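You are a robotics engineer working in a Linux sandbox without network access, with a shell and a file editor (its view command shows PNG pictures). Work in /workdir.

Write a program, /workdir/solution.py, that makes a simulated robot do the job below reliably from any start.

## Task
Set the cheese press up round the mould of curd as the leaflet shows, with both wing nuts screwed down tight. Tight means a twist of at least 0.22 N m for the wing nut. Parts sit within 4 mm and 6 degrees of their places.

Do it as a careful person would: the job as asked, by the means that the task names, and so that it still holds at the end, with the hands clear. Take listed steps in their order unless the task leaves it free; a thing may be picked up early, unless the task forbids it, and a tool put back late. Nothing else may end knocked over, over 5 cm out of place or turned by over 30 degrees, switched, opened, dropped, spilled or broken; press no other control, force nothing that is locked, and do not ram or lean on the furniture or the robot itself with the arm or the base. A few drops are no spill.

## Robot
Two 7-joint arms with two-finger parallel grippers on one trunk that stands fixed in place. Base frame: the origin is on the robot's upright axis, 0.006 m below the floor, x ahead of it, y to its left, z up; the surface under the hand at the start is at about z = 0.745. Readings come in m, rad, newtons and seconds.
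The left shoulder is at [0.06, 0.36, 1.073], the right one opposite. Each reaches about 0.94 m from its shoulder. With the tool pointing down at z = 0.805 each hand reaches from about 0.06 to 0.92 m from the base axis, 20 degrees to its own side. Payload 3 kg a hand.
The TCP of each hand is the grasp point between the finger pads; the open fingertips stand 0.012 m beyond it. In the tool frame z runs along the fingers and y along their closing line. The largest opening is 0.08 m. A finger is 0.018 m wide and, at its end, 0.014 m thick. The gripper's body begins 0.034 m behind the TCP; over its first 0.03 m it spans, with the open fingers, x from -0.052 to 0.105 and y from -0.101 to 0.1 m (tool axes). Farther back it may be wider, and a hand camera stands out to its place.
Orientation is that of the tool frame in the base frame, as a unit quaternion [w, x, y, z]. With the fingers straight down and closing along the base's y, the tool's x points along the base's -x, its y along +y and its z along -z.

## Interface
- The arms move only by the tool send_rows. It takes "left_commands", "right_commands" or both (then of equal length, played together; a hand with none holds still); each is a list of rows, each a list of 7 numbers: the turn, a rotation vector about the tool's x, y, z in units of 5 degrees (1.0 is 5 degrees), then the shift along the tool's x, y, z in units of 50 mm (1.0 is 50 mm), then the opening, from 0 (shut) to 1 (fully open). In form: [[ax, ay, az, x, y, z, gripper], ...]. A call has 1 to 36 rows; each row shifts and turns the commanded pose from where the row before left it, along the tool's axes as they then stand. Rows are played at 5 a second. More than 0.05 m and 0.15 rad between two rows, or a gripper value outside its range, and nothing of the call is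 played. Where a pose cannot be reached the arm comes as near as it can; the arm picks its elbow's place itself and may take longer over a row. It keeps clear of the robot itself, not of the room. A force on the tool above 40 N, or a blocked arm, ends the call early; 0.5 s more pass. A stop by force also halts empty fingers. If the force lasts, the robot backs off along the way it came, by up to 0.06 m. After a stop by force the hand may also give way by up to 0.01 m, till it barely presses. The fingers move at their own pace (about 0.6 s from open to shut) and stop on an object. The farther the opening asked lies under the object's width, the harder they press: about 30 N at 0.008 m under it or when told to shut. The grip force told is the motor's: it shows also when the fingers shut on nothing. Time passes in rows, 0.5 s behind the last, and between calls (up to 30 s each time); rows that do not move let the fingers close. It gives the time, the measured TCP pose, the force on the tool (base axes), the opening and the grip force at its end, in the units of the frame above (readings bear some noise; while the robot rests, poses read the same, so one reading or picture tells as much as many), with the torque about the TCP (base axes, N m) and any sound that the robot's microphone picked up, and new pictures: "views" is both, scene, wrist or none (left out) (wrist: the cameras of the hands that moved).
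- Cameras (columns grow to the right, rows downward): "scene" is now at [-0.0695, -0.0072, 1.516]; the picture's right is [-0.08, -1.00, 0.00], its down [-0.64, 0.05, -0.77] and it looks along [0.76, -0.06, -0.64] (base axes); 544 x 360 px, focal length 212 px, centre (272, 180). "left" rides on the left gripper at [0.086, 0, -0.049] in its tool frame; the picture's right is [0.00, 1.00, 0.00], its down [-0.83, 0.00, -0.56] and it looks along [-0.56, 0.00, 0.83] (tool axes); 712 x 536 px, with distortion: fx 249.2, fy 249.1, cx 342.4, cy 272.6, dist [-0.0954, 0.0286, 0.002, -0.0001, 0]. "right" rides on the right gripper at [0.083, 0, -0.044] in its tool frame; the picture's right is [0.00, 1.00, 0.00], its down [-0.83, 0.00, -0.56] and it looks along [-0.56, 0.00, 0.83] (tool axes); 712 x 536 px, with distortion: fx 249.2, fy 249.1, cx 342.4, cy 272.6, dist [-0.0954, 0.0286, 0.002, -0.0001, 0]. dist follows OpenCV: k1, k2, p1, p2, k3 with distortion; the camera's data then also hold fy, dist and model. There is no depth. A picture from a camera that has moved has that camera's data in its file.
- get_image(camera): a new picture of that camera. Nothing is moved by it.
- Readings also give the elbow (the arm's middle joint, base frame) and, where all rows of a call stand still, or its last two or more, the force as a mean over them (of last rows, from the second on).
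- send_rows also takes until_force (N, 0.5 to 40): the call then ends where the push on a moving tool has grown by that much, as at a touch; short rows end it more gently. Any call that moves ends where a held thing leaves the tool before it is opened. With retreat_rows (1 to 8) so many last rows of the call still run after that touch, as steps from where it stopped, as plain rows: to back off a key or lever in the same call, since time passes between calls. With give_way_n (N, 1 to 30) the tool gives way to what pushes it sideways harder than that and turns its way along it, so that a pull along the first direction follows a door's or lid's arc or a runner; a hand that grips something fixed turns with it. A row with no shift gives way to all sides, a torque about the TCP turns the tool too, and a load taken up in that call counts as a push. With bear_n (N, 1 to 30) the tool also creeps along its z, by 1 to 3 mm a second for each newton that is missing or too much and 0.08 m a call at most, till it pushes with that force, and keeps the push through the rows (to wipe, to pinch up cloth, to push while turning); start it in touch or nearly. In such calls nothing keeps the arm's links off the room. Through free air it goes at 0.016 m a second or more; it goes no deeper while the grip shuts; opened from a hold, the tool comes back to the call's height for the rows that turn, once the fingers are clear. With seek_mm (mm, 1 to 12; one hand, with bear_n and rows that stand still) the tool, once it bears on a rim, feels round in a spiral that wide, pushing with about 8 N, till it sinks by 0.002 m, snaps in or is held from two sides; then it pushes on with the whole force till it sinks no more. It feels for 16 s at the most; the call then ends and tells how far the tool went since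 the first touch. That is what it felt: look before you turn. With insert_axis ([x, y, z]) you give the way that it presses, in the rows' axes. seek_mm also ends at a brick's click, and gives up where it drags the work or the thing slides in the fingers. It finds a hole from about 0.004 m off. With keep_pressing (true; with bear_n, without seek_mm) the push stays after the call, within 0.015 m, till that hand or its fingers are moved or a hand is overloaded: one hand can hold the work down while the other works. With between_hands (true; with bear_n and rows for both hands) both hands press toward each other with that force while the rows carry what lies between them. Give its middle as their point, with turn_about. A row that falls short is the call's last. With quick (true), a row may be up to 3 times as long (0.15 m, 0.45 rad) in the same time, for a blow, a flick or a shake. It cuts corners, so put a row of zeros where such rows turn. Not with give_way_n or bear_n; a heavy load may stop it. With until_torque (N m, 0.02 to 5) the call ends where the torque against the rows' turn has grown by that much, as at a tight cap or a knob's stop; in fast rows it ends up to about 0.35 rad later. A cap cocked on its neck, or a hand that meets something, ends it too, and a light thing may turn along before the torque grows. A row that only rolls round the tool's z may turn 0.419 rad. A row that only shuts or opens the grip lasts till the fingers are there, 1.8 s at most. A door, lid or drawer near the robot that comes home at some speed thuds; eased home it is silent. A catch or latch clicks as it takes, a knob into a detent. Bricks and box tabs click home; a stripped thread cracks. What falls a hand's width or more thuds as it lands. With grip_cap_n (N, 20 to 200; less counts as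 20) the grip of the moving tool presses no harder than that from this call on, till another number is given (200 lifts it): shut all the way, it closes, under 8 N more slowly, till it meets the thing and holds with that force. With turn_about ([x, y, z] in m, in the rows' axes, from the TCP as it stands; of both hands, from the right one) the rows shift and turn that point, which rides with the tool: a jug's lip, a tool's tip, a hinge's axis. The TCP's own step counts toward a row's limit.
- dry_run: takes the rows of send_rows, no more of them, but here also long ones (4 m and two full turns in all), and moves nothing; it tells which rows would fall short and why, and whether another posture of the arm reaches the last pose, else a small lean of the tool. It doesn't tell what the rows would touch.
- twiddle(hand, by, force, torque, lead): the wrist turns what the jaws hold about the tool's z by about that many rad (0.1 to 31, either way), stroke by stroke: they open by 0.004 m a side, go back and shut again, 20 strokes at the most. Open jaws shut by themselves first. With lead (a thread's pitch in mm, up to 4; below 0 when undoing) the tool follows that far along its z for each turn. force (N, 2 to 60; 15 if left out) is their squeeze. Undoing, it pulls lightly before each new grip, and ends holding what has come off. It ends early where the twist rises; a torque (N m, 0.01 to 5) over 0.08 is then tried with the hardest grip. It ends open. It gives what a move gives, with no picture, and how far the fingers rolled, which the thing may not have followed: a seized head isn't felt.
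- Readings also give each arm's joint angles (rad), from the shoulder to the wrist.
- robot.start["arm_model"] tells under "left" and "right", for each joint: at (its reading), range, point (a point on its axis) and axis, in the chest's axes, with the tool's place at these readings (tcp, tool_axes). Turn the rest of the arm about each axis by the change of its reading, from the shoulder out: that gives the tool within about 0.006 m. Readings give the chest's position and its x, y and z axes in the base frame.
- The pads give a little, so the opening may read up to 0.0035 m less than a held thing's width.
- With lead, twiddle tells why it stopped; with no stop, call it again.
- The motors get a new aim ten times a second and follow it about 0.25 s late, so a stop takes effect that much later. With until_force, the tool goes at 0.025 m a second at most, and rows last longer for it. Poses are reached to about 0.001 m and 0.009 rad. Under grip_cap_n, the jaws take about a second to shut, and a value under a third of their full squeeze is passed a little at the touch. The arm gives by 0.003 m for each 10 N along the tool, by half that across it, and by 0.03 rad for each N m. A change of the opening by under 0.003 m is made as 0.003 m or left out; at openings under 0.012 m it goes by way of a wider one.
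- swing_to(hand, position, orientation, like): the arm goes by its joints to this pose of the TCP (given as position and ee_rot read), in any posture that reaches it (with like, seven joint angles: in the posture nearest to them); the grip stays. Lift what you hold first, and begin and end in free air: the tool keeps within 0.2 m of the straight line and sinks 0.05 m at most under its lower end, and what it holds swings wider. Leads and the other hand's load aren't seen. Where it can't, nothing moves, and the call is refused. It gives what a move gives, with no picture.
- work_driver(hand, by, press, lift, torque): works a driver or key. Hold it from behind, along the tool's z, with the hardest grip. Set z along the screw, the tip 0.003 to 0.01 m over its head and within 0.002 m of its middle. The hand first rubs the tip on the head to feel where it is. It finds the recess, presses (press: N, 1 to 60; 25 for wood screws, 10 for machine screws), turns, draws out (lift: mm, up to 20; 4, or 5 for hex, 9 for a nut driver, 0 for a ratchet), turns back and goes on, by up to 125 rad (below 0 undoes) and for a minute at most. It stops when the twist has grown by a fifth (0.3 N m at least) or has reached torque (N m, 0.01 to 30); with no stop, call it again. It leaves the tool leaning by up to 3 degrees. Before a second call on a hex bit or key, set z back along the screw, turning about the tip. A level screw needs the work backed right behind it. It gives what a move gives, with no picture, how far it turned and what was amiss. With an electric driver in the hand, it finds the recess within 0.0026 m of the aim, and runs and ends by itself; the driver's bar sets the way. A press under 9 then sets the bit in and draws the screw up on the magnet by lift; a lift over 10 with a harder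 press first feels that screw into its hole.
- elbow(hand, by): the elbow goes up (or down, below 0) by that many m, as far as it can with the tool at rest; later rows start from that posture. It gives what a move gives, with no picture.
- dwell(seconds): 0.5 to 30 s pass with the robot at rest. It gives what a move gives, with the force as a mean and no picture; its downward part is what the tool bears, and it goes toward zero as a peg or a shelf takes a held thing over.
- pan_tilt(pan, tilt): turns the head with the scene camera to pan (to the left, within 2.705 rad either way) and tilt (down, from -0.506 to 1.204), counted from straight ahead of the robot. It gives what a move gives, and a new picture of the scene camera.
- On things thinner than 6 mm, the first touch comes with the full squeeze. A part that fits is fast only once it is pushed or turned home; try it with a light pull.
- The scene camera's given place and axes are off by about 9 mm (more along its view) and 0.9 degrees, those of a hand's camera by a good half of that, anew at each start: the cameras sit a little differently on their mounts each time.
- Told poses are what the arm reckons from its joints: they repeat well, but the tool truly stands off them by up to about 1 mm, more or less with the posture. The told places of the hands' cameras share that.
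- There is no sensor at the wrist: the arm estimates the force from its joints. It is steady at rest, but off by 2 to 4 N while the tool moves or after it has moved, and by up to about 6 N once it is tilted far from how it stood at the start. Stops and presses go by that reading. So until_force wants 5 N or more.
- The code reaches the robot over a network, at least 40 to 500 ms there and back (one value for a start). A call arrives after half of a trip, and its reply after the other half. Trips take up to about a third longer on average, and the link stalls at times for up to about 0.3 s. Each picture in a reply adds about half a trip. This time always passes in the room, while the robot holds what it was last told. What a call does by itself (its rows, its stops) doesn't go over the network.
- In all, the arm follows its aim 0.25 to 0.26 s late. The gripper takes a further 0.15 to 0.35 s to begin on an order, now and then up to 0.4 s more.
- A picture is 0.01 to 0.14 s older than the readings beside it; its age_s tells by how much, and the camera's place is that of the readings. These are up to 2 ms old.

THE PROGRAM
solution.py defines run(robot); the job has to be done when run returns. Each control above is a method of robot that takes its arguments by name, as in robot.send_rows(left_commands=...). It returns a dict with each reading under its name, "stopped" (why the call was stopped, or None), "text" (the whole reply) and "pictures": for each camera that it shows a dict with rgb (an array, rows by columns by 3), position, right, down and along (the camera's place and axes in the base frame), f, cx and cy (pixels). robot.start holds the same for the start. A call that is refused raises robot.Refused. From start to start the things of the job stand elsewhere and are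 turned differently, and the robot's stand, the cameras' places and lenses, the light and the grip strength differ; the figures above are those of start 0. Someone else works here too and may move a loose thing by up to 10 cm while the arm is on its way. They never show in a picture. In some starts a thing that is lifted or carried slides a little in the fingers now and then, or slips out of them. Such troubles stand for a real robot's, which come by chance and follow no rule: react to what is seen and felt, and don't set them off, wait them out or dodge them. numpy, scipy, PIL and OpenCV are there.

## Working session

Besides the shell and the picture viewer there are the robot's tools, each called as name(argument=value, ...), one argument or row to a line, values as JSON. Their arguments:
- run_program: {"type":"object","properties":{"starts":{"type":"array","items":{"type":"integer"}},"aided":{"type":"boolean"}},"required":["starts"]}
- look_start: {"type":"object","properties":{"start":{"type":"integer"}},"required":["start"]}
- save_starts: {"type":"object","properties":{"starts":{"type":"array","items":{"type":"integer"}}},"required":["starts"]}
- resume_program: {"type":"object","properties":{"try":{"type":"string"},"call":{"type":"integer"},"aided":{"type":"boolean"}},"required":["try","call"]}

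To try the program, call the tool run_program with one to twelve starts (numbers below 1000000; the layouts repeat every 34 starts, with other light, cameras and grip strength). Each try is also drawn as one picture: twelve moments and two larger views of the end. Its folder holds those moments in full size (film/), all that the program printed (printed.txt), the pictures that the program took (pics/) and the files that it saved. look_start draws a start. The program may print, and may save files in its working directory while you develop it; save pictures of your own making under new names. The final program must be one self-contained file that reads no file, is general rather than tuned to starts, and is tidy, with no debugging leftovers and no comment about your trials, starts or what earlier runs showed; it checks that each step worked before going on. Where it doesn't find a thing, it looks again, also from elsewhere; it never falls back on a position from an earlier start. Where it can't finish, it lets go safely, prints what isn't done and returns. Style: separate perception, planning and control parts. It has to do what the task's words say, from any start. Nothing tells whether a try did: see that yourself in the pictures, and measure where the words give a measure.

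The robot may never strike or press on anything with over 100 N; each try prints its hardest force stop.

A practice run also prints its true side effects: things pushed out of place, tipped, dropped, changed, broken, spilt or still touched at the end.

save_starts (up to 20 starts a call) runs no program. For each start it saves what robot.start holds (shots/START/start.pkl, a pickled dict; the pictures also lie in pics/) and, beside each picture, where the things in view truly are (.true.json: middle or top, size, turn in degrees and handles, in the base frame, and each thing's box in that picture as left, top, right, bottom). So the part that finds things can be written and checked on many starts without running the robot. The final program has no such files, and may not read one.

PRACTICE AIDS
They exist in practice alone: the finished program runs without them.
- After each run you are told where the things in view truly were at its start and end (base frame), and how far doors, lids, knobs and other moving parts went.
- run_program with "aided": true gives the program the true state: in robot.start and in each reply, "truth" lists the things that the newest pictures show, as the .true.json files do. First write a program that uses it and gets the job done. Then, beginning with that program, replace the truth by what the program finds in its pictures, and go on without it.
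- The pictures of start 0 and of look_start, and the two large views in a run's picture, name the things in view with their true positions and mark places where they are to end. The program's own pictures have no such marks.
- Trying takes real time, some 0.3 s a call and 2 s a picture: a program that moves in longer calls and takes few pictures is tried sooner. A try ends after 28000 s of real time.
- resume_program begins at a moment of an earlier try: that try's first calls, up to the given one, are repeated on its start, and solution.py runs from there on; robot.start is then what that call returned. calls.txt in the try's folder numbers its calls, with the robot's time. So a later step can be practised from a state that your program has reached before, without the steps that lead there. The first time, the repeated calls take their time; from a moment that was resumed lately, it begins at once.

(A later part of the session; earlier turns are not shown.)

View /tmp/m.png

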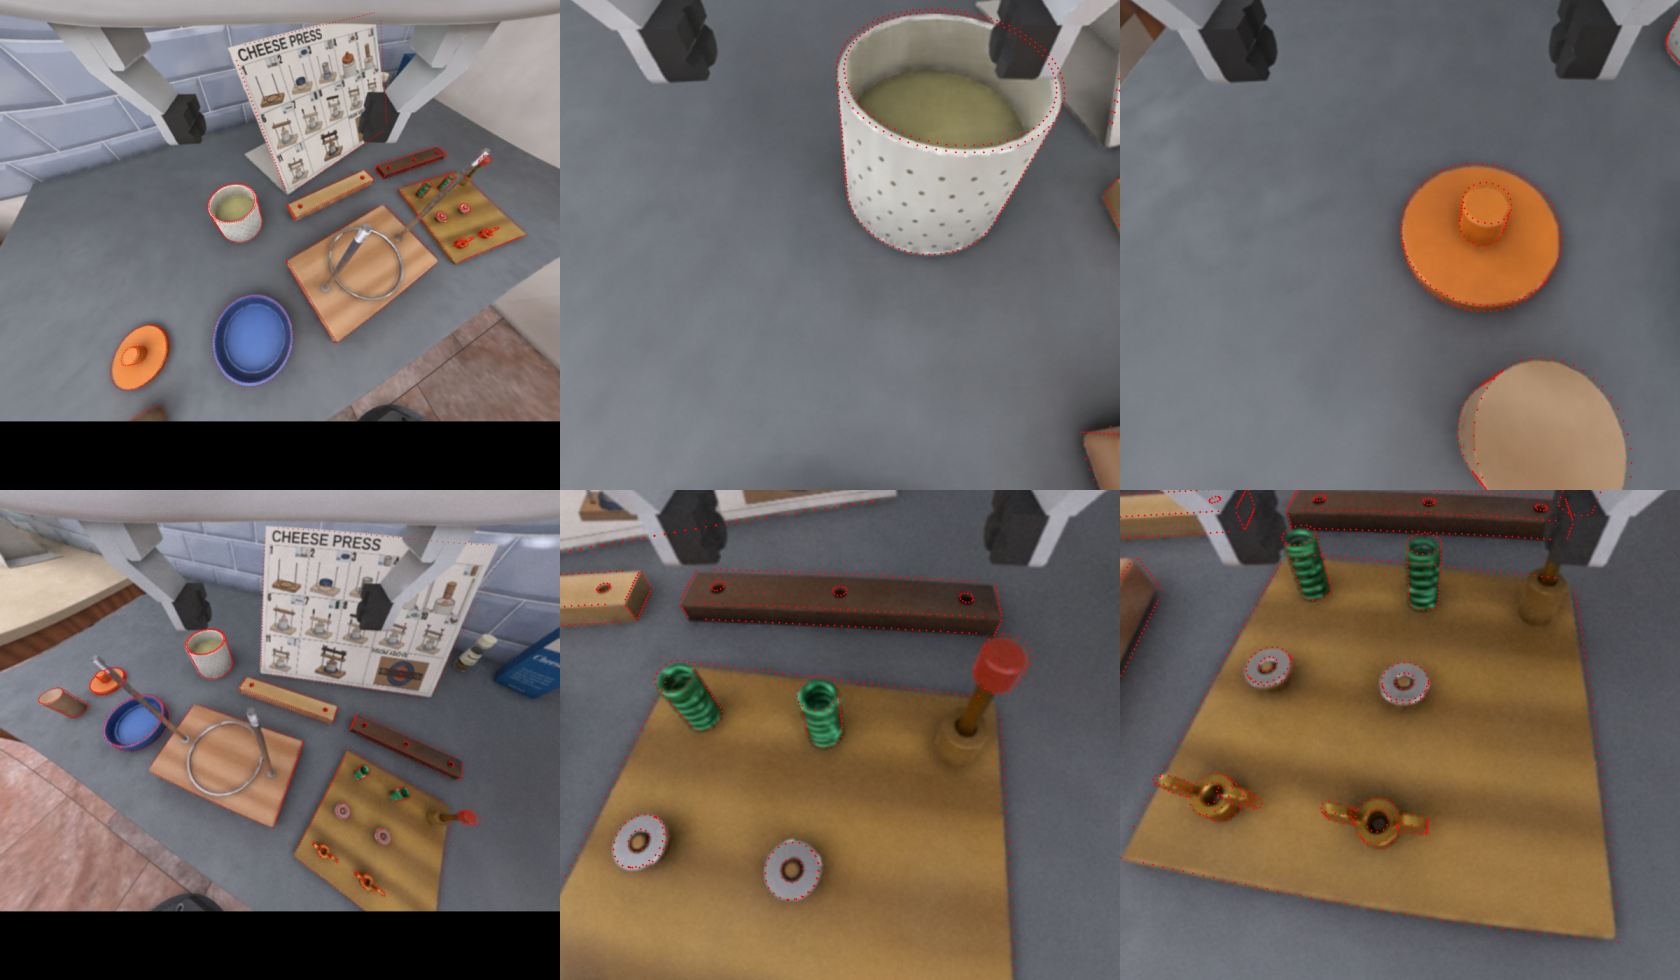

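```bash
cd /workdir && ls . dev src data runs | head -120 && cat src/a_geometry.py src/b_shapes.py
```

```text
.:
data
dev
pics
runs
shots
solution.py
src
start0

data:
a0.pkl
a1.pkl
a10.pkl
a11.pkl
a2.pkl
a3.pkl
a4.pkl
a5.pkl
a6.pkl
a7.pkl
a8.pkl
a9.pkl

dev:
ba0.py
ba1.py
build.py
cam.py
cams.pkl
col.py
corr0l.npy
corr0r.npy
ds.py
fing.py
lib0.py
mont.py
mounts.pkl
sol.py
tools_truth.py

runs:
003_start0
004_start0
005_start0
006_start1
007_start0
008_start1
009_start0
009_start1
009_start10
009_start11
009_start2
009_start3
009_start4
009_start5
009_start6
009_start7
009_start8
009_start9

src:
a_geometry.py
b_shapes.py
"""Set the cheese press up round the mould of curd, in the order of its leaflet.

Tray, mould, follower, pusher, pressure bar, springs, top bar, washers, wing nuts, gauge pin.

The file has five parts: geometry, the shapes of the things, perception, planning and control.
Lengths are in metres and angles in degrees, unless a name says otherwise.
"""
import itertools
from dataclasses import dataclass, replace

import cv2
import numpy as np
from scipy.optimize import least_squares
from scipy.spatial.transform import Rotation

# =====================================================================================
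# Geometry
# =====================================================================================

X, Y, Z = np.eye(3)


def norm(v):
    return np.linalg.norm(v, axis=-1)


def unit(v):
    return v / np.maximum(norm(v), 1e-12)[..., None]


def flat(v):
    """The level part of a vector."""
    return v * [1.0, 1.0, 0.0]


def spin(rotvec):
    return Rotation.from_rotvec(rotvec).as_matrix()


def turn(axis, degrees):
    return spin(np.radians(degrees) * np.asarray(axis, float))


def rotvec(matrix):
    return Rotation.from_matrix(matrix).as_rotvec()


def bearing(v):
    return float(np.degrees(np.arctan2(v[1], v[0])))


def heading(degrees):
    return np.array([np.cos(np.radians(degrees)), np.sin(np.radians(degrees)), 0.0])


def wrap(degrees, period=360.0):
    return (degrees + period / 2) % period - period / 2


def angle_between(a, b):
    return float(np.degrees(np.arccos(np.clip(unit(a) @ unit(b), -1, 1))))


def aligning(a, b):
    """The smallest rotation that takes direction a to direction b."""
    return turn(unit(np.cross(a, b)), angle_between(a, b))


def lattice(*axes):
    return np.stack(np.meshgrid(*axes, indexing="ij"), -1).reshape(-1, len(axes))


def span(half, step):
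    n = int(round(half / step))
    return np.arange(-n, n + 1) * step


class Pose:
    """A frame: its origin p and its axes, the columns of R."""

    def __init__(self, p=(0, 0, 0), R=None):
        self.p = np.array(p, float)
        self.R = np.eye(3) if R is None else R

    def __matmul__(self, other):
        return Pose(self.p + self.R @ other.p, self.R @ other.R)

    def __add__(self, shift):
        return Pose(self.p + shift, self.R)

    def inverse(self):
        return Pose(-self.R.T @ self.p, self.R.T)

    def outer(self, points):
        """Points of this frame, given in the frame that it stands in."""
        return np.asarray(points, float) @ self.R.T + self.p

    def inner(self, points):
        return (np.asarray(points, float) - self.p) @ self.R

    def turned(self, rotation, about):
        return Pose(about + rotation @ (self.p - about), rotation @ self.R)

    def toward(self, other, share):
        return Pose(self.p + share * (other.p - self.p),
                    self.R @ spin(share * rotvec(self.R.T @ other.R)))

    def angle_to(self, other):
        return float(np.degrees(norm(rotvec(self.R.T @ other.R))))

    @property
    def yaw(self):
        return bearing(self.R[:, 0])

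    @property
    def tilt(self):
        return angle_between(self.R[:, 2], Z)


def standing(point, yaw=0.0):
    return Pose(point, turn(Z, yaw))


def segment(a, b, spacing, trim=0.05):
    """Points along a straight edge, with their tangents."""
    count = int(np.clip(norm(b - a) / spacing, 2, 40))
    shares = trim + (1 - 2 * trim) * (np.arange(count) + 0.5) / count
    return a + shares[:, None] * (b - a), np.tile(unit(b - a), (count, 1))


def circle(centre, radius, spacing):
    """Points along a level circle, with their tangents."""
    count = int(np.clip(2 * np.pi * radius / spacing, 12, 90))
    a = 2 * np.pi * (np.arange(count) + 0.5) / count
    out = np.stack([np.cos(a), np.sin(a), 0 * a], -1)
    return centre + radius * out, np.cross(Z, out)


def joined(pieces):
    return tuple(np.concatenate(column) for column in zip(*pieces))


def slab_crossing(start, step, half):
    """Where the lines start + t * step enter and leave the band within +-half."""
    step = np.where(abs(step) < 1e-12, 1e-12, step)
    a, b = (-half - start) / step, (half - start) / step
    return np.minimum(a, b), np.maximum(a, b)


def outside_distance(excess):
    """Signed distance to a solid, from how far a point lies beyond it along each axis."""
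    return norm(np.maximum(excess, 0)) + np.minimum(excess.max(-1), 0)


class Cylinder:
    """An upright cylinder. One without a colour is not looked for in pictures."""

    def __init__(self, radius, low, high, colour=None, x=0.0, y=0.0):
        self.radius, self.half, self.colour = radius, (high - low) / 2, colour
        self.centre = np.array([x, y, (low + high) / 2])

    def distance(self, points):
        q = points - self.centre
        return outside_distance(
            np.stack([norm(q[..., :2]) - self.radius, abs(q[..., 2]) - self.half], -1))

    def crossing(self, eye, points, grow):
        o, d = eye - self.centre, points - eye
        a = (d[..., :2] ** 2).sum(-1) + 1e-14
        b = d[..., :2] @ o[:2] / a
        root = np.sqrt(np.maximum(b * b - (o[:2] @ o[:2] - (self.radius + grow) ** 2) / a, 0))
        enter, leave = slab_crossing(o[2], d[..., 2], self.half + grow)
        return np.maximum(enter, -b - root), np.minimum(leave, -b + root)

    def edges(self, eye, spacing):
        up = self.half * Z
        found = [circle(self.centre + s * up, self.radius, spacing) for s in (-1, 1)]
        away = flat(eye - self.centre)
        if norm(away) > 1.5 * self.radius:
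            opening = np.degrees(np.arccos(self.radius / norm(away)))
            for s in (-1, 1):
                side = self.centre + self.radius * heading(bearing(away) + s * opening)
                found.append(segment(side - up, side + up, spacing))
        return found

    def skin(self, spacing):
        levels = np.linspace(-self.half, self.half, int(2 * self.half / spacing) + 2)
        return np.vstack([circle(self.centre + z * Z, self.radius, spacing)[0] for z in levels])


class Box:
    """A box round a frame's origin. One without a colour is not looked for in pictures."""

    def __init__(self, size, centre, colour=None, R=None):
        self.half, self.frame, self.colour = np.array(size) / 2, Pose(centre, R), colour

    def distance(self, points):
        return outside_distance(abs(self.frame.inner(points)) - self.half)

    def crossing(self, eye, points, grow):
        o = self.frame.inner(eye)
        enter, leave = slab_crossing(o, self.frame.inner(points) - o, self.half + grow)
        return enter.max(-1), leave.min(-1)

    def corner_pairs(self):
        for axis, signs in itertools.product(range(3), lattice([-1, 1], [-1, 1])):
            yield [self.frame.outer(np.insert(signs, axis, end) * self.half) for end in (-1, 1)]

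    def edges(self, eye, spacing):
        return [segment(a, b, spacing) for a, b in self.corner_pairs() if norm(b - a) > spacing]

    def skin(self, spacing):
        return np.unique(np.vstack([np.linspace(a, b, int(norm(b - a) / spacing) + 2)
                                    for a, b in self.corner_pairs()]), axis=0)


class Shape:
    """Solids, and level rings (centre, radius) that show on them, in a thing's own frame.

    That frame has its origin under the middle of the thing, z up and x along it.
    """

    def __init__(self, name, solids, rings=(), period=0):
        self.name, self.solids, self.rings = name, solids, rings
        self.period = period  # the turn after which it looks the same; 0 if it is round
        self.skin = np.vstack([s.skin(0.015) for s in solids])
        self.height = self.skin[:, 2].max()
        self.radius = norm(self.skin[:, :2]).max()
        self.middle = self.height / 2 * Z
        self.extent = norm(self.skin - self.middle).max()

    def distance(self, points):
        return np.min([s.distance(points) for s in self.solids], axis=0)

    def hides(self, eye, points, grow, upto=1.0, coloured=None):
        """Which of the sight lines from the eye to the points pass through the solids."""
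        hidden = np.zeros(points.shape[:-1], bool)
        for solid in self.solids:
            if coloured in (None, bool(solid.colour)):
                enter, leave = solid.crossing(eye, points, grow)
                hidden |= np.maximum(enter, 0) < np.minimum(leave, upto)
        return hidden

    def outline(self, eye, spacing):
        """Points and tangents of the edges that an eye at this place sees."""
        pieces = [e for s in self.solids if s.colour for e in s.edges(eye, spacing)]
        pieces += [circle(np.array(centre), radius, spacing) for centre, radius in self.rings]
        points, tangents = joined(pieces)
        seen = ~(self.hides(eye, points, -0.0001, coloured=True)
                 | self.hides(eye, points, 0.0008, upto=0.98, coloured=False))
        return points[seen], tangents[seen]


@dataclass(eq=False)
class Thing:
    shape: Shape
    pose: Pose

    @property
    def middle(self):
        return self.pose.outer(self.shape.middle)

    def distance(self, points):
        return self.shape.distance(self.pose.inner(points))

    def hides(self, eye, points, grow, upto=1.0, coloured=None):
        return self.shape.hides(self.pose.inner(eye), self.pose.inner(points), grow, upto, coloured)


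# =====================================================================================
# The shapes of the things
# =====================================================================================

ROD_X = 0.088
ROD_TOP = 0.246
BASE_TOP = 0.030
BOARD_TOP = 0.008
PEDESTAL_TOP = 0.018


def bar_shape(name, height, colour, holes):
    return Shape(name, [Box((0.22, 0.036, height), (0, 0, height / 2), colour)],
                 [((x, 0, height), 0.0046) for x in holes], period=180)


BASE = Shape("press base", [Box((0.24, 0.15, BASE_TOP), (0, 0, BASE_TOP / 2), "wood"),
                            Cylinder(0.004, BASE_TOP, ROD_TOP, x=-ROD_X),
                            Cylinder(0.004, BASE_TOP, ROD_TOP, x=ROD_X)], period=180)
BOARD = Shape("fittings board", [Box((0.2, 0.2, BOARD_TOP), (0, 0, BOARD_TOP / 2), "oak")],
              period=90)
LEAFLET = Shape("leaflet", [Box((0.42, 0.002, 0.297), (0, -0.028, 0.1325), "white",
                                turn(X, -27))], period=360)
TRAY = Shape("whey tray", [Cylinder(0.062, 0, 0.024, "blue")], [((0, 0, 0.024), 0.058)])
MOULD = Shape("cheese mould", [Cylinder(0.045, 0, 0.080, "white")], [((0, 0, 0.080), 0.042)])
FOLLOWER = Shape("follower disc", [Cylinder(0.0405, 0, 0.010, "orange"),
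                                   Cylinder(0.011, 0.010, 0.032, "orange")])
PUSHER = Shape("pusher block", [Cylinder(0.020, 0, 0.060, "wood")])
PRESSURE_BAR = bar_shape("pressure bar", 0.018, "wood", (-ROD_X, ROD_X))
TOP_BAR = bar_shape("top bar", 0.016, "walnut", (-ROD_X, 0, ROD_X))
SPRING = Shape("press spring", [Cylinder(0.0093, 0, 0.040, "green")])
WASHER = Shape("steel washer", [Cylinder(0.011, 0, 0.003, "steel")], [((0, 0, 0.003), 0.0046)])
NUT = Shape("wing nut", [Cylinder(0.0085, 0, 0.012, "brass"),
                         Box((0.011, 0.0035, 0.016), (-0.014, 0, 0.0135), "brass"),
                         Box((0.011, 0.0035, 0.016), (0.014, 0, 0.0135), "brass")],
            [((0, 0, 0.012), 0.0044)], period=180)
PIN = Shape("gauge pin", [Cylinder(0.008, 0.068, 0.082, "red"), Cylinder(0.0035, 0, 0.068)])
ROD_TIP = Shape("rod tip", [Cylinder(0.004, 0, 0.020, "steel")])
```

```bash
cd /workdir && for f in dev/cam.py dev/ba0.py dev/fing.py dev/ds.py dev/col.py dev/lib0.py dev/build.py dev/mont.py dev/tools_truth.py; do echo "#### $f"; cat $f; done; echo '#### solution'; tail -n +60 solution.py
```

```text
#### dev/cam.py
import numpy as np,cv2,pickle
from scipy.spatial.transform import Rotation as Rot
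def qmat(q): return Rot.from_quat([q[1],q[2],q[3],q[0]]).as_matrix()
class View:
    def __init__(s,p,corr=None):
        s.rgb=p['rgb']; s.p0=np.array(p['position']); 
        s.R0=Rot.from_matrix(np.array([p['right'],p['down'],p['along']]).T).as_matrix()
        s.K=np.array([[p['f'],0,p['cx']],[0,p.get('fy',p['f']),p['cy']],[0,0,1]]); s.dist=np.array(p.get('dist',np.zeros(5)))
        s.set(np.zeros(6) if corr is None else corr)
    def set(s,c): s.R=s.R0@Rot.from_rotvec(c[:3]).as_matrix(); s.p=s.p0+s.R0@c[3:6]
    def proj(s,P):
        c=(np.asarray(P)-s.p)@s.R; x=c[...,0]/c[...,2]; y=c[...,1]/c[...,2]; r=x*x+y*y; k1,k2,p1,p2,k3=s.dist
        k=1+k1*r+k2*r*r
        xd=x*k+2*p1*x*y+p2*(r+2*x*x); yd=y*k+p1*(r+2*y*y)+2*p2*x*y
        return np.stack([xd*s.K[0,0]+s.K[0,2],yd*s.K[1,1]+s.K[1,2]],-1)
    def ray(s,uv):
        n=cv2.undistortPointsIter(np.array(uv,float).reshape(-1,1,2),s.K,s.dist,None,None,(3,40,1e-9))[:,0]
        d=np.c_[n,np.ones(len(n))]@s.R.T; return d/np.linalg.norm(d,axis=1)[:,None]
    def ortho(s,o,ex,ey,xr,yr,res,grid=0.01):
        xs=np.arange(xr[0],xr[1],res); ys=np.arange(yr[0],yr[1],res)
        P=np.array(o)+xs[None,:,None]*np.array(ex)+ys[:,None,None]*np.array(ey)
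        uv=s.proj(P).astype(np.float32)
        im=cv2.remap(s.rgb[:,:,::-1],uv[...,0],uv[...,1],cv2.INTER_CUBIC)
        if grid:
            ov=im.copy()
            for x in np.arange(np.ceil(xr[0]/grid),xr[1]/grid):
                c=int(round((x*grid-xr[0])/res)); cv2.line(ov,(c,0),(c,len(ys)),(0,0,255) if x%5==0 else (0,255,255),1)
            for y in np.arange(np.ceil(yr[0]/grid),yr[1]/grid):
                c=int(round((y*grid-yr[0])/res)); cv2.line(ov,(0,c),(len(xs),c),(0,0,255) if y%5==0 else (0,255,255),1)
            im=cv2.addWeighted(im,.7,ov,.3,0); cv2.circle(im,(int(round(-xr[0]/res)),int(round(-yr[0]/res))),2,(255,0,255),-1)
        return im
def load(f,corr=None):
    r=pickle.load(open(f,'rb')); return View(list(r['pictures'].values())[0],corr)
#### dev/ba0.py
from cam import *
from scipy.optimize import least_squares
import itertools,sys
def feats(v):
    g=cv2.cvtColor(v.rgb,cv2.COLOR_RGB2GRAY); m=np.full(g.shape,255,np.uint8); m[335:]=0
    k,d=cv2.SIFT_create(contrastThreshold=0.015).detectAndCompute(g,m)
    uv=np.array([x.pt for x in k])-0.25
    n=cv2.undistortPointsIter(uv.reshape(-1,1,2),v.K,v.dist,None,None,(3,40,1e-9))[:,0]
    n=np.c_[n,np.ones(len(n))]; 
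    return n/np.linalg.norm(n,axis=1)[:,None],np.sqrt(d/d.sum(1,keepdims=True))
def calib(V):
    F=[feats(v) for v in V]; M=[]
    for i,j in itertools.combinations(range(len(V)),2):
        if np.linalg.norm(V[i].p-V[j].p)<0.03: continue
        m=[(a.queryIdx,a.trainIdx) for a,b in cv2.BFMatcher().knnMatch(F[i][1],F[j][1],k=2) if a.distance<0.8*b.distance]
        if len(m)>5:
            m=np.array(m); M.append([i,j,F[i][0][m[:,0]],F[j][0][m[:,1]]])
    def res(c,split=False):
        for v in V: v.set(c)
        o=[]
        for i,j,a,b in M:
            A=a@V[i].R.T;B=b@V[j].R.T;t=V[j].p-V[i].p
            na=np.cross(t,A);nb=np.cross(t,B)
            o.append(249*(na*B).sum(1)/np.sqrt((na**2).sum(1)+(nb**2).sum(1)))
        return o if split else np.concatenate(o)
    c=np.zeros(6)
    for th in (12,4,2):
        for m,r in zip(M,res(c,True)):
            k=abs(r)<th; m[2]=m[2][k]; m[3]=m[3][k]
        s=least_squares(res,c,loss='cauchy',f_scale=th/4,x_scale=0.01); c=s.x
    r=res(c); print(len(r),'med',np.median(abs(r)).round(3),'deg',np.degrees(c[:3]).round(2),'mm',(c[3:]*1000).round(2))
    return c
if __name__=='__main__':
  for h in 'rl':
    V=[load(f'../runs/005_start0/c{h}{i}.pkl') for i in range(12)]
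    calib(V[:6]); calib(V[6:]); calib(V[::2]); calib(V[1::2]); c=calib(V); np.save(f'corr0{h}.npy',c)
#### dev/fing.py
from ds import *; from cam import *; from mont import mont
from ba0 import calib
from scipy.optimize import least_squares
import os
VN='A B C D E F G H I J K'.split()
V0=dict(A=(8.7,1,12),B=(8.7,8.4,12),C=(8.7,13.7,12),D=(8.7,14.5,-6),E=(8.7,8.5,-6),F=(8.7,7.7,-6.2),G=(-8.7,7.7,-6.2),H=(-8.7,0.5,-6),I=(10,26,-23),J=(-10,17,-20),K=(-8.7,7,-6))
SEG=['AB','BC','CD','BE','FG','KH','DI','GJ']
def model(V,w=.08):
    P=[];T=[];ID=[]
    for side in (1,-1):
        for k,(a,b) in enumerate(SEG):
            a=np.array(V[a])/1000;b=np.array(V[b])/1000
            n=max(3,int(np.linalg.norm(b-a)/.0015))
            p=a+(b-a)*np.linspace(.18,.82,n)[:,None]; p[:,1]=side*(p[:,1]+w/2); t=(b-a)*[1,side,1]
            P.append(p);T.append(np.tile(t/np.linalg.norm(t),(n,1)));ID+=[k]*n
    return np.vstack(P),np.vstack(T),np.array(ID)
def samp(im,uv):
    s=uv.shape[:-1]; uv=uv.reshape(s[0],-1,2).astype(np.float32)
    return cv2.remap(im,uv[...,0],uv[...,1],cv2.INTER_LINEAR,borderMode=cv2.BORDER_REPLICATE).reshape(*s,-1)
def normals(v,P,T):
    uv=v.proj(P);t=v.proj(P+1e-4*T)-uv;t/=np.linalg.norm(t,axis=1)[:,None];return uv,t[:,::-1]*[1,-1]
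def edges(v,im,P,T,reach):
    uv,n=normals(v,P,T); st=np.arange(-reach-1,reach+1.01,.5)
    pr=samp(im,uv[:,None]+st[None,:,None]*n[:,None]); g=np.linalg.norm(pr[:,2:]-pr[:,:-2],axis=2)
    i=g[:,1:-1].argmax(1)+1;r=np.arange(len(g));a,b,c=g[r,i-1],g[r,i],g[r,i+1]
    d=st[1:-1][i]+.5*np.clip(.5*(a-c)/np.minimum(a-2*b+c,-1e-6),-1,1)
    return uv+d[:,None]*n,n,b
if __name__=='__main__':
    if not os.path.exists('cams.pkl'):
        C=[]
        for s in range(12):
            d=dataset(f'a{s}')
            for h in ('left','right'):
                vs=[v for v in d['views'] if v['cam']==h]; V=[View(v['pic']) for v in vs]
                c=calib(V)
                Rs=[qmat(v['state'][h+'_ee_rot']) for v in vs]
                pp=np.array([R.T@(x.p0-v['state'][h+'_position']) for R,x,v in zip(Rs,V,vs)])
                v=V[0]; RR=Rot.from_matrix([R.T@x.R0 for R,x in zip(Rs,V)]).mean(); print(h,pp.mean(0).round(5),pp.std(0).round(5),RR.as_matrix()[:,2].round(4))
                im=np.mean([x.rgb for x in V],0).astype(np.float32); v.p0=pp.mean(0);v.R0=RR.as_matrix()
                C.append((s,h,v,im,c))
        pickle.dump(C,open('cams.pkl','wb'))
    C=pickle.load(open('cams.pkl','rb')); V=dict(V0); cs=[];ims=[]
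    P,T,ID=model(V)
    for s,h,v,im,c in C:
        t=v.R0@c[3:];t[2]=0;c[3:]=v.R0.T@t;b=cv2.GaussianBlur(im,(0,0),1.5); v.set(c); uv,n=normals(v,P,T)
        g=np.arange(-.01,.0101,.0007);G=np.stack(np.meshgrid(g[8:-8],g[8:-8],np.arange(-.02,.02,.0007)),-1).reshape(-1,3)
        U=v.proj(P[None]-G[:,None]); sc=np.sqrt(np.linalg.norm(samp(b,U+1.5*n)-samp(b,U-1.5*n),axis=2)).mean(1)
        c2=c.copy();c2[3:]+=v.R0.T@G[sc.argmax()];cs.append(c2); ims.append(cv2.GaussianBlur((im/150)**2.2*100,(0,0),.7))
    for it in range(4):
        P,T,ID=model(V);E=[]
        for (s,h,v,_,c),im,c2 in zip(C,ims,cs): v.set(c2);E.append(edges(v,im,P,T,3 if it==0 else 1.5))
        npts=[max(3,int(np.linalg.norm(np.subtract(V[a],V[b]))/1.5)) for a,b in SEG]
        def pts(x):
            W=dict(zip(VN,x.reshape(-1,3)/1000))
            p=np.vstack([W[a]+(W[b]-W[a])*np.linspace(.18,.82,n)[:,None] for (a,b),n in zip(SEG,npts)])+[0,.04,0]
            return np.vstack([p,p*[1,-1,1]])
        x0=np.array([V0[k] for k in VN],float); sg=np.tile([.15,1,1],(11,1)); sg[:3,2]=.1; sg[8:10,0]=1
        def res(x):
            P=pts(x[:33]);o=[(x[:33]-x0.ravel())/sg.ravel()]
            for (s,h,v,im,c),(u,n,w),c2 in zip(C,E,x[33:].reshape(-1,6)/1000):
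                v.set(c2);o.append(((v.proj(P)-u)*n).sum(1)*np.minimum(w/15,1)); o.append((c2[:3]-c[:3])/.001)
            return np.concatenate(o)
        r=least_squares(res,np.r_[np.ravel([V[k] for k in VN]),np.ravel(cs)*1000],loss='soft_l1',f_scale=.4,max_nfev=15)
        V=dict(zip(VN,r.x[:33].reshape(-1,3)));cs=list(r.x[33:].reshape(-1,6)/1000); print('rms',np.sqrt(np.mean(r.fun**2)))
    print({k:tuple(v.round(2).tolist()) for k,v in V.items()})
    D=np.array([v.R0@(c2-c)[3:]*1000 for (s,h,v,im,c),c2 in zip(C,cs)]); print('vs BA tool xyz',D.mean(0),np.median(D,0),D.std(0))
    print(D.T.round(1));print(np.c_[np.degrees(np.array(cs)[:,:3]),np.array(cs)[:,3:]*1000].round(1).T)
    pickle.dump({(s,h):c2 for (s,h,v,im,c),c2 in zip(C,cs)},open('mounts.pkl','wb'))
    out=[];P,T,ID=model(V)
    for (s,h,v,im,c),c2 in list(zip(C,cs))[::2]:
        v.set(c2);u=v.proj(P[len(P)//2:]);o=u.min(0).astype(int)-10
        k=cv2.resize(im[o[1]:o[1]+120,o[0]:o[0]+140,::-1].astype(np.uint8),None,fx=2.5,fy=2.5)
        for q in (u-o+.5)*2.5-.5: cv2.circle(k,tuple(np.round(q).astype(int)),1,(0,0,255),-1)
        out.append(k)
    mont(out,4)
#### dev/ds.py
import pickle,cv2,numpy as np
def dataset(name):
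    d=pickle.load(open(name if '/' in name else f'/workdir/data/{name}.pkl','rb'))
    for v in d['views']:
        v['pic']['rgb']=cv2.imdecode(v['pic'].pop('png'),1)
    return d
#### dev/col.py
from ds import *; from cam import View; import sol as S, collections
from mont import mont
M=pickle.load(open('mounts.pkl','rb'))
SH={s.name:s for s in vars(S).values() if isinstance(s,S.Shape)}; SH['cheese press base']=S.BASE
def things(d): return [S.Thing(SH[t['name']],S.standing([*t['centre'][:2],t['foot_top_z'][0]],t['yaw'])) for t in d['truth'] if t['name'] in SH]
if __name__=='__main__':
  D=collections.defaultdict(list);ims=[]
  for s in range(11):
    d=dataset(f'a{s}');T=things(d)
    for i,v in enumerate(d['views'][1:]):
        V=View(v['pic'],M[s,v['cam']]); im=cv2.GaussianBlur(V.rgb,(0,0),1).astype(float)
        uv=S.lattice(np.arange(20,692,2),np.arange(5,335,2)); r=V.ray(uv); px=im[uv[:,1],uv[:,0]]
        P=V.p+r*((T[0].pose.p[2]-V.p[2])/r[:,2])[:,None]
        anyh=np.array([t.hides(V.p,P,.002) for t in T])
        tab=~anyh.any(0)&(P[:,0]>.56)&(P[:,0]<.95)&(abs(P[:,1])<.45)
        ref=np.median(px[tab],0); white=np.median(im[515:,250:450].reshape(-1,3),0)
        def f(c,ref):
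            c=np.log(c+10)-np.log(ref+10); return np.stack([c.mean(-1),c[...,0]-c[...,1],c[...,1]-c[...,2]],-1)
        D['table'].append((f(px[tab][::50],ref),f(px[tab][::50],white)))
        for t in T:
            e,l=t.shape.solids[0].crossing(t.pose.inner(V.p),t.pose.inner(P),-.0007)
            m=(e<l)&(anyh.sum(0)<=(2 if t.shape.radius<.0199 else 1))
            if m.sum()>10: k=px[m][::max(1,m.sum()//100)]; D[t.shape.name].append((f(k,ref),f(k,white)))
        if s==5 and i in (2,7,8,12,18,19):
            o=cv2.resize(V.rgb[:,:,::-1],None,fx=2,fy=2)
            for t in T:
                p,_=t.shape.outline(t.pose.inner(V.p),.003); p=t.pose.outer(p);c=(p-V.p)@V.R
                for q in V.proj(p[c[:,2]>.4*np.linalg.norm(c,axis=1)]): cv2.circle(o,tuple(np.round(q*2+.5).astype(int)),1,(0,0,255),-1)
            ims.append(o[::-1,::-1][250:950,300:1100] if i not in(2,12) else cv2.resize(o[::-1,::-1],(800,602),interpolation=cv2.INTER_AREA))
  mont(ims,3,scale=.7)
  np.set_printoptions(precision=2,suppress=True)
  for k,v in D.items():
    a=np.vstack([x[0] for x in v]);b=np.vstack([x[1] for x in v]); m=np.array([np.median(x[0],0) for x in v])
    print(f'{k:15}',np.median(a,0),a.std(0),'medians',m.min(0),m.max(0),'| white',np.median(b,0),b.std(0))
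#### dev/lib0.py
import numpy as np, cv2, pickle
from scipy.spatial.transform import Rotation as Rot
def qmat(q): return Rot.from_quat([q[1],q[2],q[3],q[0]]).as_matrix()
DOWN=np.array([[-1.,0,0],[0,1,0],[0,0,-1]])
def Rz(a): return Rot.from_rotvec([0,0,a]).as_matrix()
def Ry(a): return Rot.from_rotvec([0,a,0]).as_matrix()
def Rx(a): return Rot.from_rotvec([a,0,0]).as_matrix()
def tool(yaw=0,pitch=0):
    "pitch>0: fingers point forward"
    return Rz(np.radians(yaw))@Ry(-np.radians(pitch))@DOWN
class Bot:
    def __init__(s,robot):
        s.r=robot; s.last=robot.start; s.grip={'left':1.0,'right':1.0}; s.n=0
    def pose(s,h): return np.array(s.last[h+'_position']),qmat(s.last[h+'_ee_rot'])
    def rows(s,h,p,R,g,step=0.04,rs=0.13):
        p0,R0=s.pose(h); p=np.array(p,float)
        rv=Rot.from_matrix(R0.T@R).as_rotvec()
        n=max(1,int(np.ceil(np.linalg.norm(p-p0)/step)),int(np.ceil(np.linalg.norm(rv)/rs)))
        rows=[];Rc=R0
        for i in range(n):
            d=Rc.T@(p-p0)/n
            rows.append([*(rv/n/np.radians(5)),*(d/0.05),g])
            Rc=Rc@Rot.from_rotvec(rv/n).as_matrix()
        return [[float(x) for x in r] for r in rows]
    def move(s,h,p,R=None,g=None,step=0.04,**kw):
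        if R is None: R=s.pose(h)[1]
        if g is not None: s.grip[h]=g
        rows=s.rows(h,p,R,s.grip[h],step)
        for i in range(0,len(rows),36):
            s.last=s.r.send_rows(**{h+'_commands':rows[i:i+36]},**kw)
            if s.last['stopped']: print('STOP',s.last['stopped']); break
        pp,RR=s.pose(h)
        print(h,'to',np.round(p,4),'err mm',np.round((pp-p)*1000,1),'deg',np.round(np.degrees(Rot.from_matrix(R.T@RR).as_rotvec()),2),'F',s.last[h+'_wrist_force'],'w',s.last[h+'_gripper_width'],'t',s.last['time_s'])
        return s.last
    def snap(s,cam,name):
        r=s.r.get_image(camera=cam)
        pickle.dump(r,open(f'{name}.pkl','wb'))
        cv2.imwrite(f'{name}.png',r['pictures'][cam]['rgb'][:,:,::-1])
        return r
def short(r,h='right'):
    t=[l for l in r['text'].split('\n') if not l.startswith(('left','right','chest','head','time_s'))]
    print('  t',r['time_s'],r[h+'_position'],'F',r[h+'_wrist_force'],'T',r[h+'_ft_torque'],'w',r[h+'_gripper_width'],r[h+'_gripper_force'],t)
def tr(r,*names): print('   TRUE',[(t['name'],t['centre'],t['yaw'],t['tilt'],t['foot_top_z']) for t in r['truth'] if t['name'] in names])
#### dev/build.py
import glob
def source(): return ''.join(open(f).read() for f in sorted(glob.glob('/workdir/src/*.py')))
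open('/workdir/dev/sol.py','w').write(source())
#### dev/mont.py
import sys,cv2,numpy as np
def mont(ims,cols,out='/tmp/m.png',scale=1):
    h=max(i.shape[0] for i in ims); w=max(i.shape[1] for i in ims)
    ims=[cv2.copyMakeBorder(i if i.ndim==3 else cv2.cvtColor(i,cv2.COLOR_GRAY2BGR),0,h-i.shape[0],0,w-i.shape[1],cv2.BORDER_CONSTANT) for i in ims]
    while len(ims)%cols: ims.append(np.zeros_like(ims[0]))
    m=np.vstack([np.hstack(ims[i:i+cols]) for i in range(0,len(ims),cols)])
    if scale!=1: m=cv2.resize(m,None,fx=scale,fy=scale,interpolation=cv2.INTER_CUBIC if scale>1 else cv2.INTER_AREA)
    cv2.imwrite(out,m)
if __name__=='__main__':
    out=sys.argv[1]; cols=int(sys.argv[2]); sc=float(sys.argv[3])
    ims=[]
    for f in sys.argv[4:]:
        im=cv2.imread(f)
        if im.shape[0]==536: im=im[::-1,::-1].copy()[70:]
        cv2.putText(im,f.split('/')[-1],(3,14),0,0.5,(0,255,255),1); ims.append(im)
    mont(ims,cols,out,sc)
#### dev/tools_truth.py
import json,pickle,numpy as np
def truth(s):
    out={}
    for c in ['scene','right','left']:
        d=json.load(open(f'/workdir/shots/{s}/pics/000_{c}.true.json'))
        for t in d['things']:
            out[(t['name'],tuple(t['centre']))]=t
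    return list(out.values())
def start(s):
    return pickle.load(open(f'/workdir/shots/{s}/start.pkl','rb'))
#### solution
    for h in ('left','right'):
        p=b.pose(h)[0]; go(h,[p[0],p[1],1.1],0)
    for h,s in (('left',1),('right',-1)): go(h,[.5,.42*s,1.1],0)
    snap('scene','scene')
    get=lambda n:[t for t in T.values() if t['name']==n]
    for h,s in (('left',1),('right',-1)):
        for p,yaw in (((.62,.34,1.08),0),((.76,.30,1.06),15),((.72,.12,1.06),-25),((.64,.03,1.08),-70)):
            go(h,[p[0],p[1]*s,p[2]],yaw*s,'survey')
        t=get('cheese press base')[0]; a=np.radians(t['yaw']); z=t['foot_top_z'][0]
        for k in (1,-1):
            if h=='left' and k==1: continue
            rod=np.array(t['centre'][:2])+k*.088*np.array([np.cos(a),np.sin(a)])
            yaw=-s*100; f=np.array([np.cos(np.radians(yaw)),np.sin(np.radians(yaw))])
            go(h,[*rod,z+.30],yaw); go(h,[*(rod+.086*f),z+.275],yaw,f'rodtop{k}'); go(h,[*rod,z+.275],yaw,f'rodhov{k}')
        go(h,[*b.pose(h)[0][:2],1.1],-s*100)
        if h=='right':
            c=get('fittings board')[0]['centre']
            go(h,[c[0],c[1]-.03,1.1],0); go(h,[c[0]+.07,c[1]-.03,z+.13],0,'board'); go(h,[c[0]-.01,c[1]-.01,z+.11],0,'board')
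        else:
            for n in ('whey tray','cheese mould','follower disc','pusher block'):
                c=get(n)[0]['centre']
                go(h,[c[0],c[1]+.03,z+.3],0); go(h,[c[0],c[1]+.03,z+.12],0,n); go(h,[c[0],c[1]+.03,z+.3],0)
        go(h,[*b.pose(h)[0][:2],1.1],0); go(h,[.5,.42*s,1.1],0)
    pickle.dump(dict(views=out,truth=list(T.values())),open('data.pkl','wb'))
```

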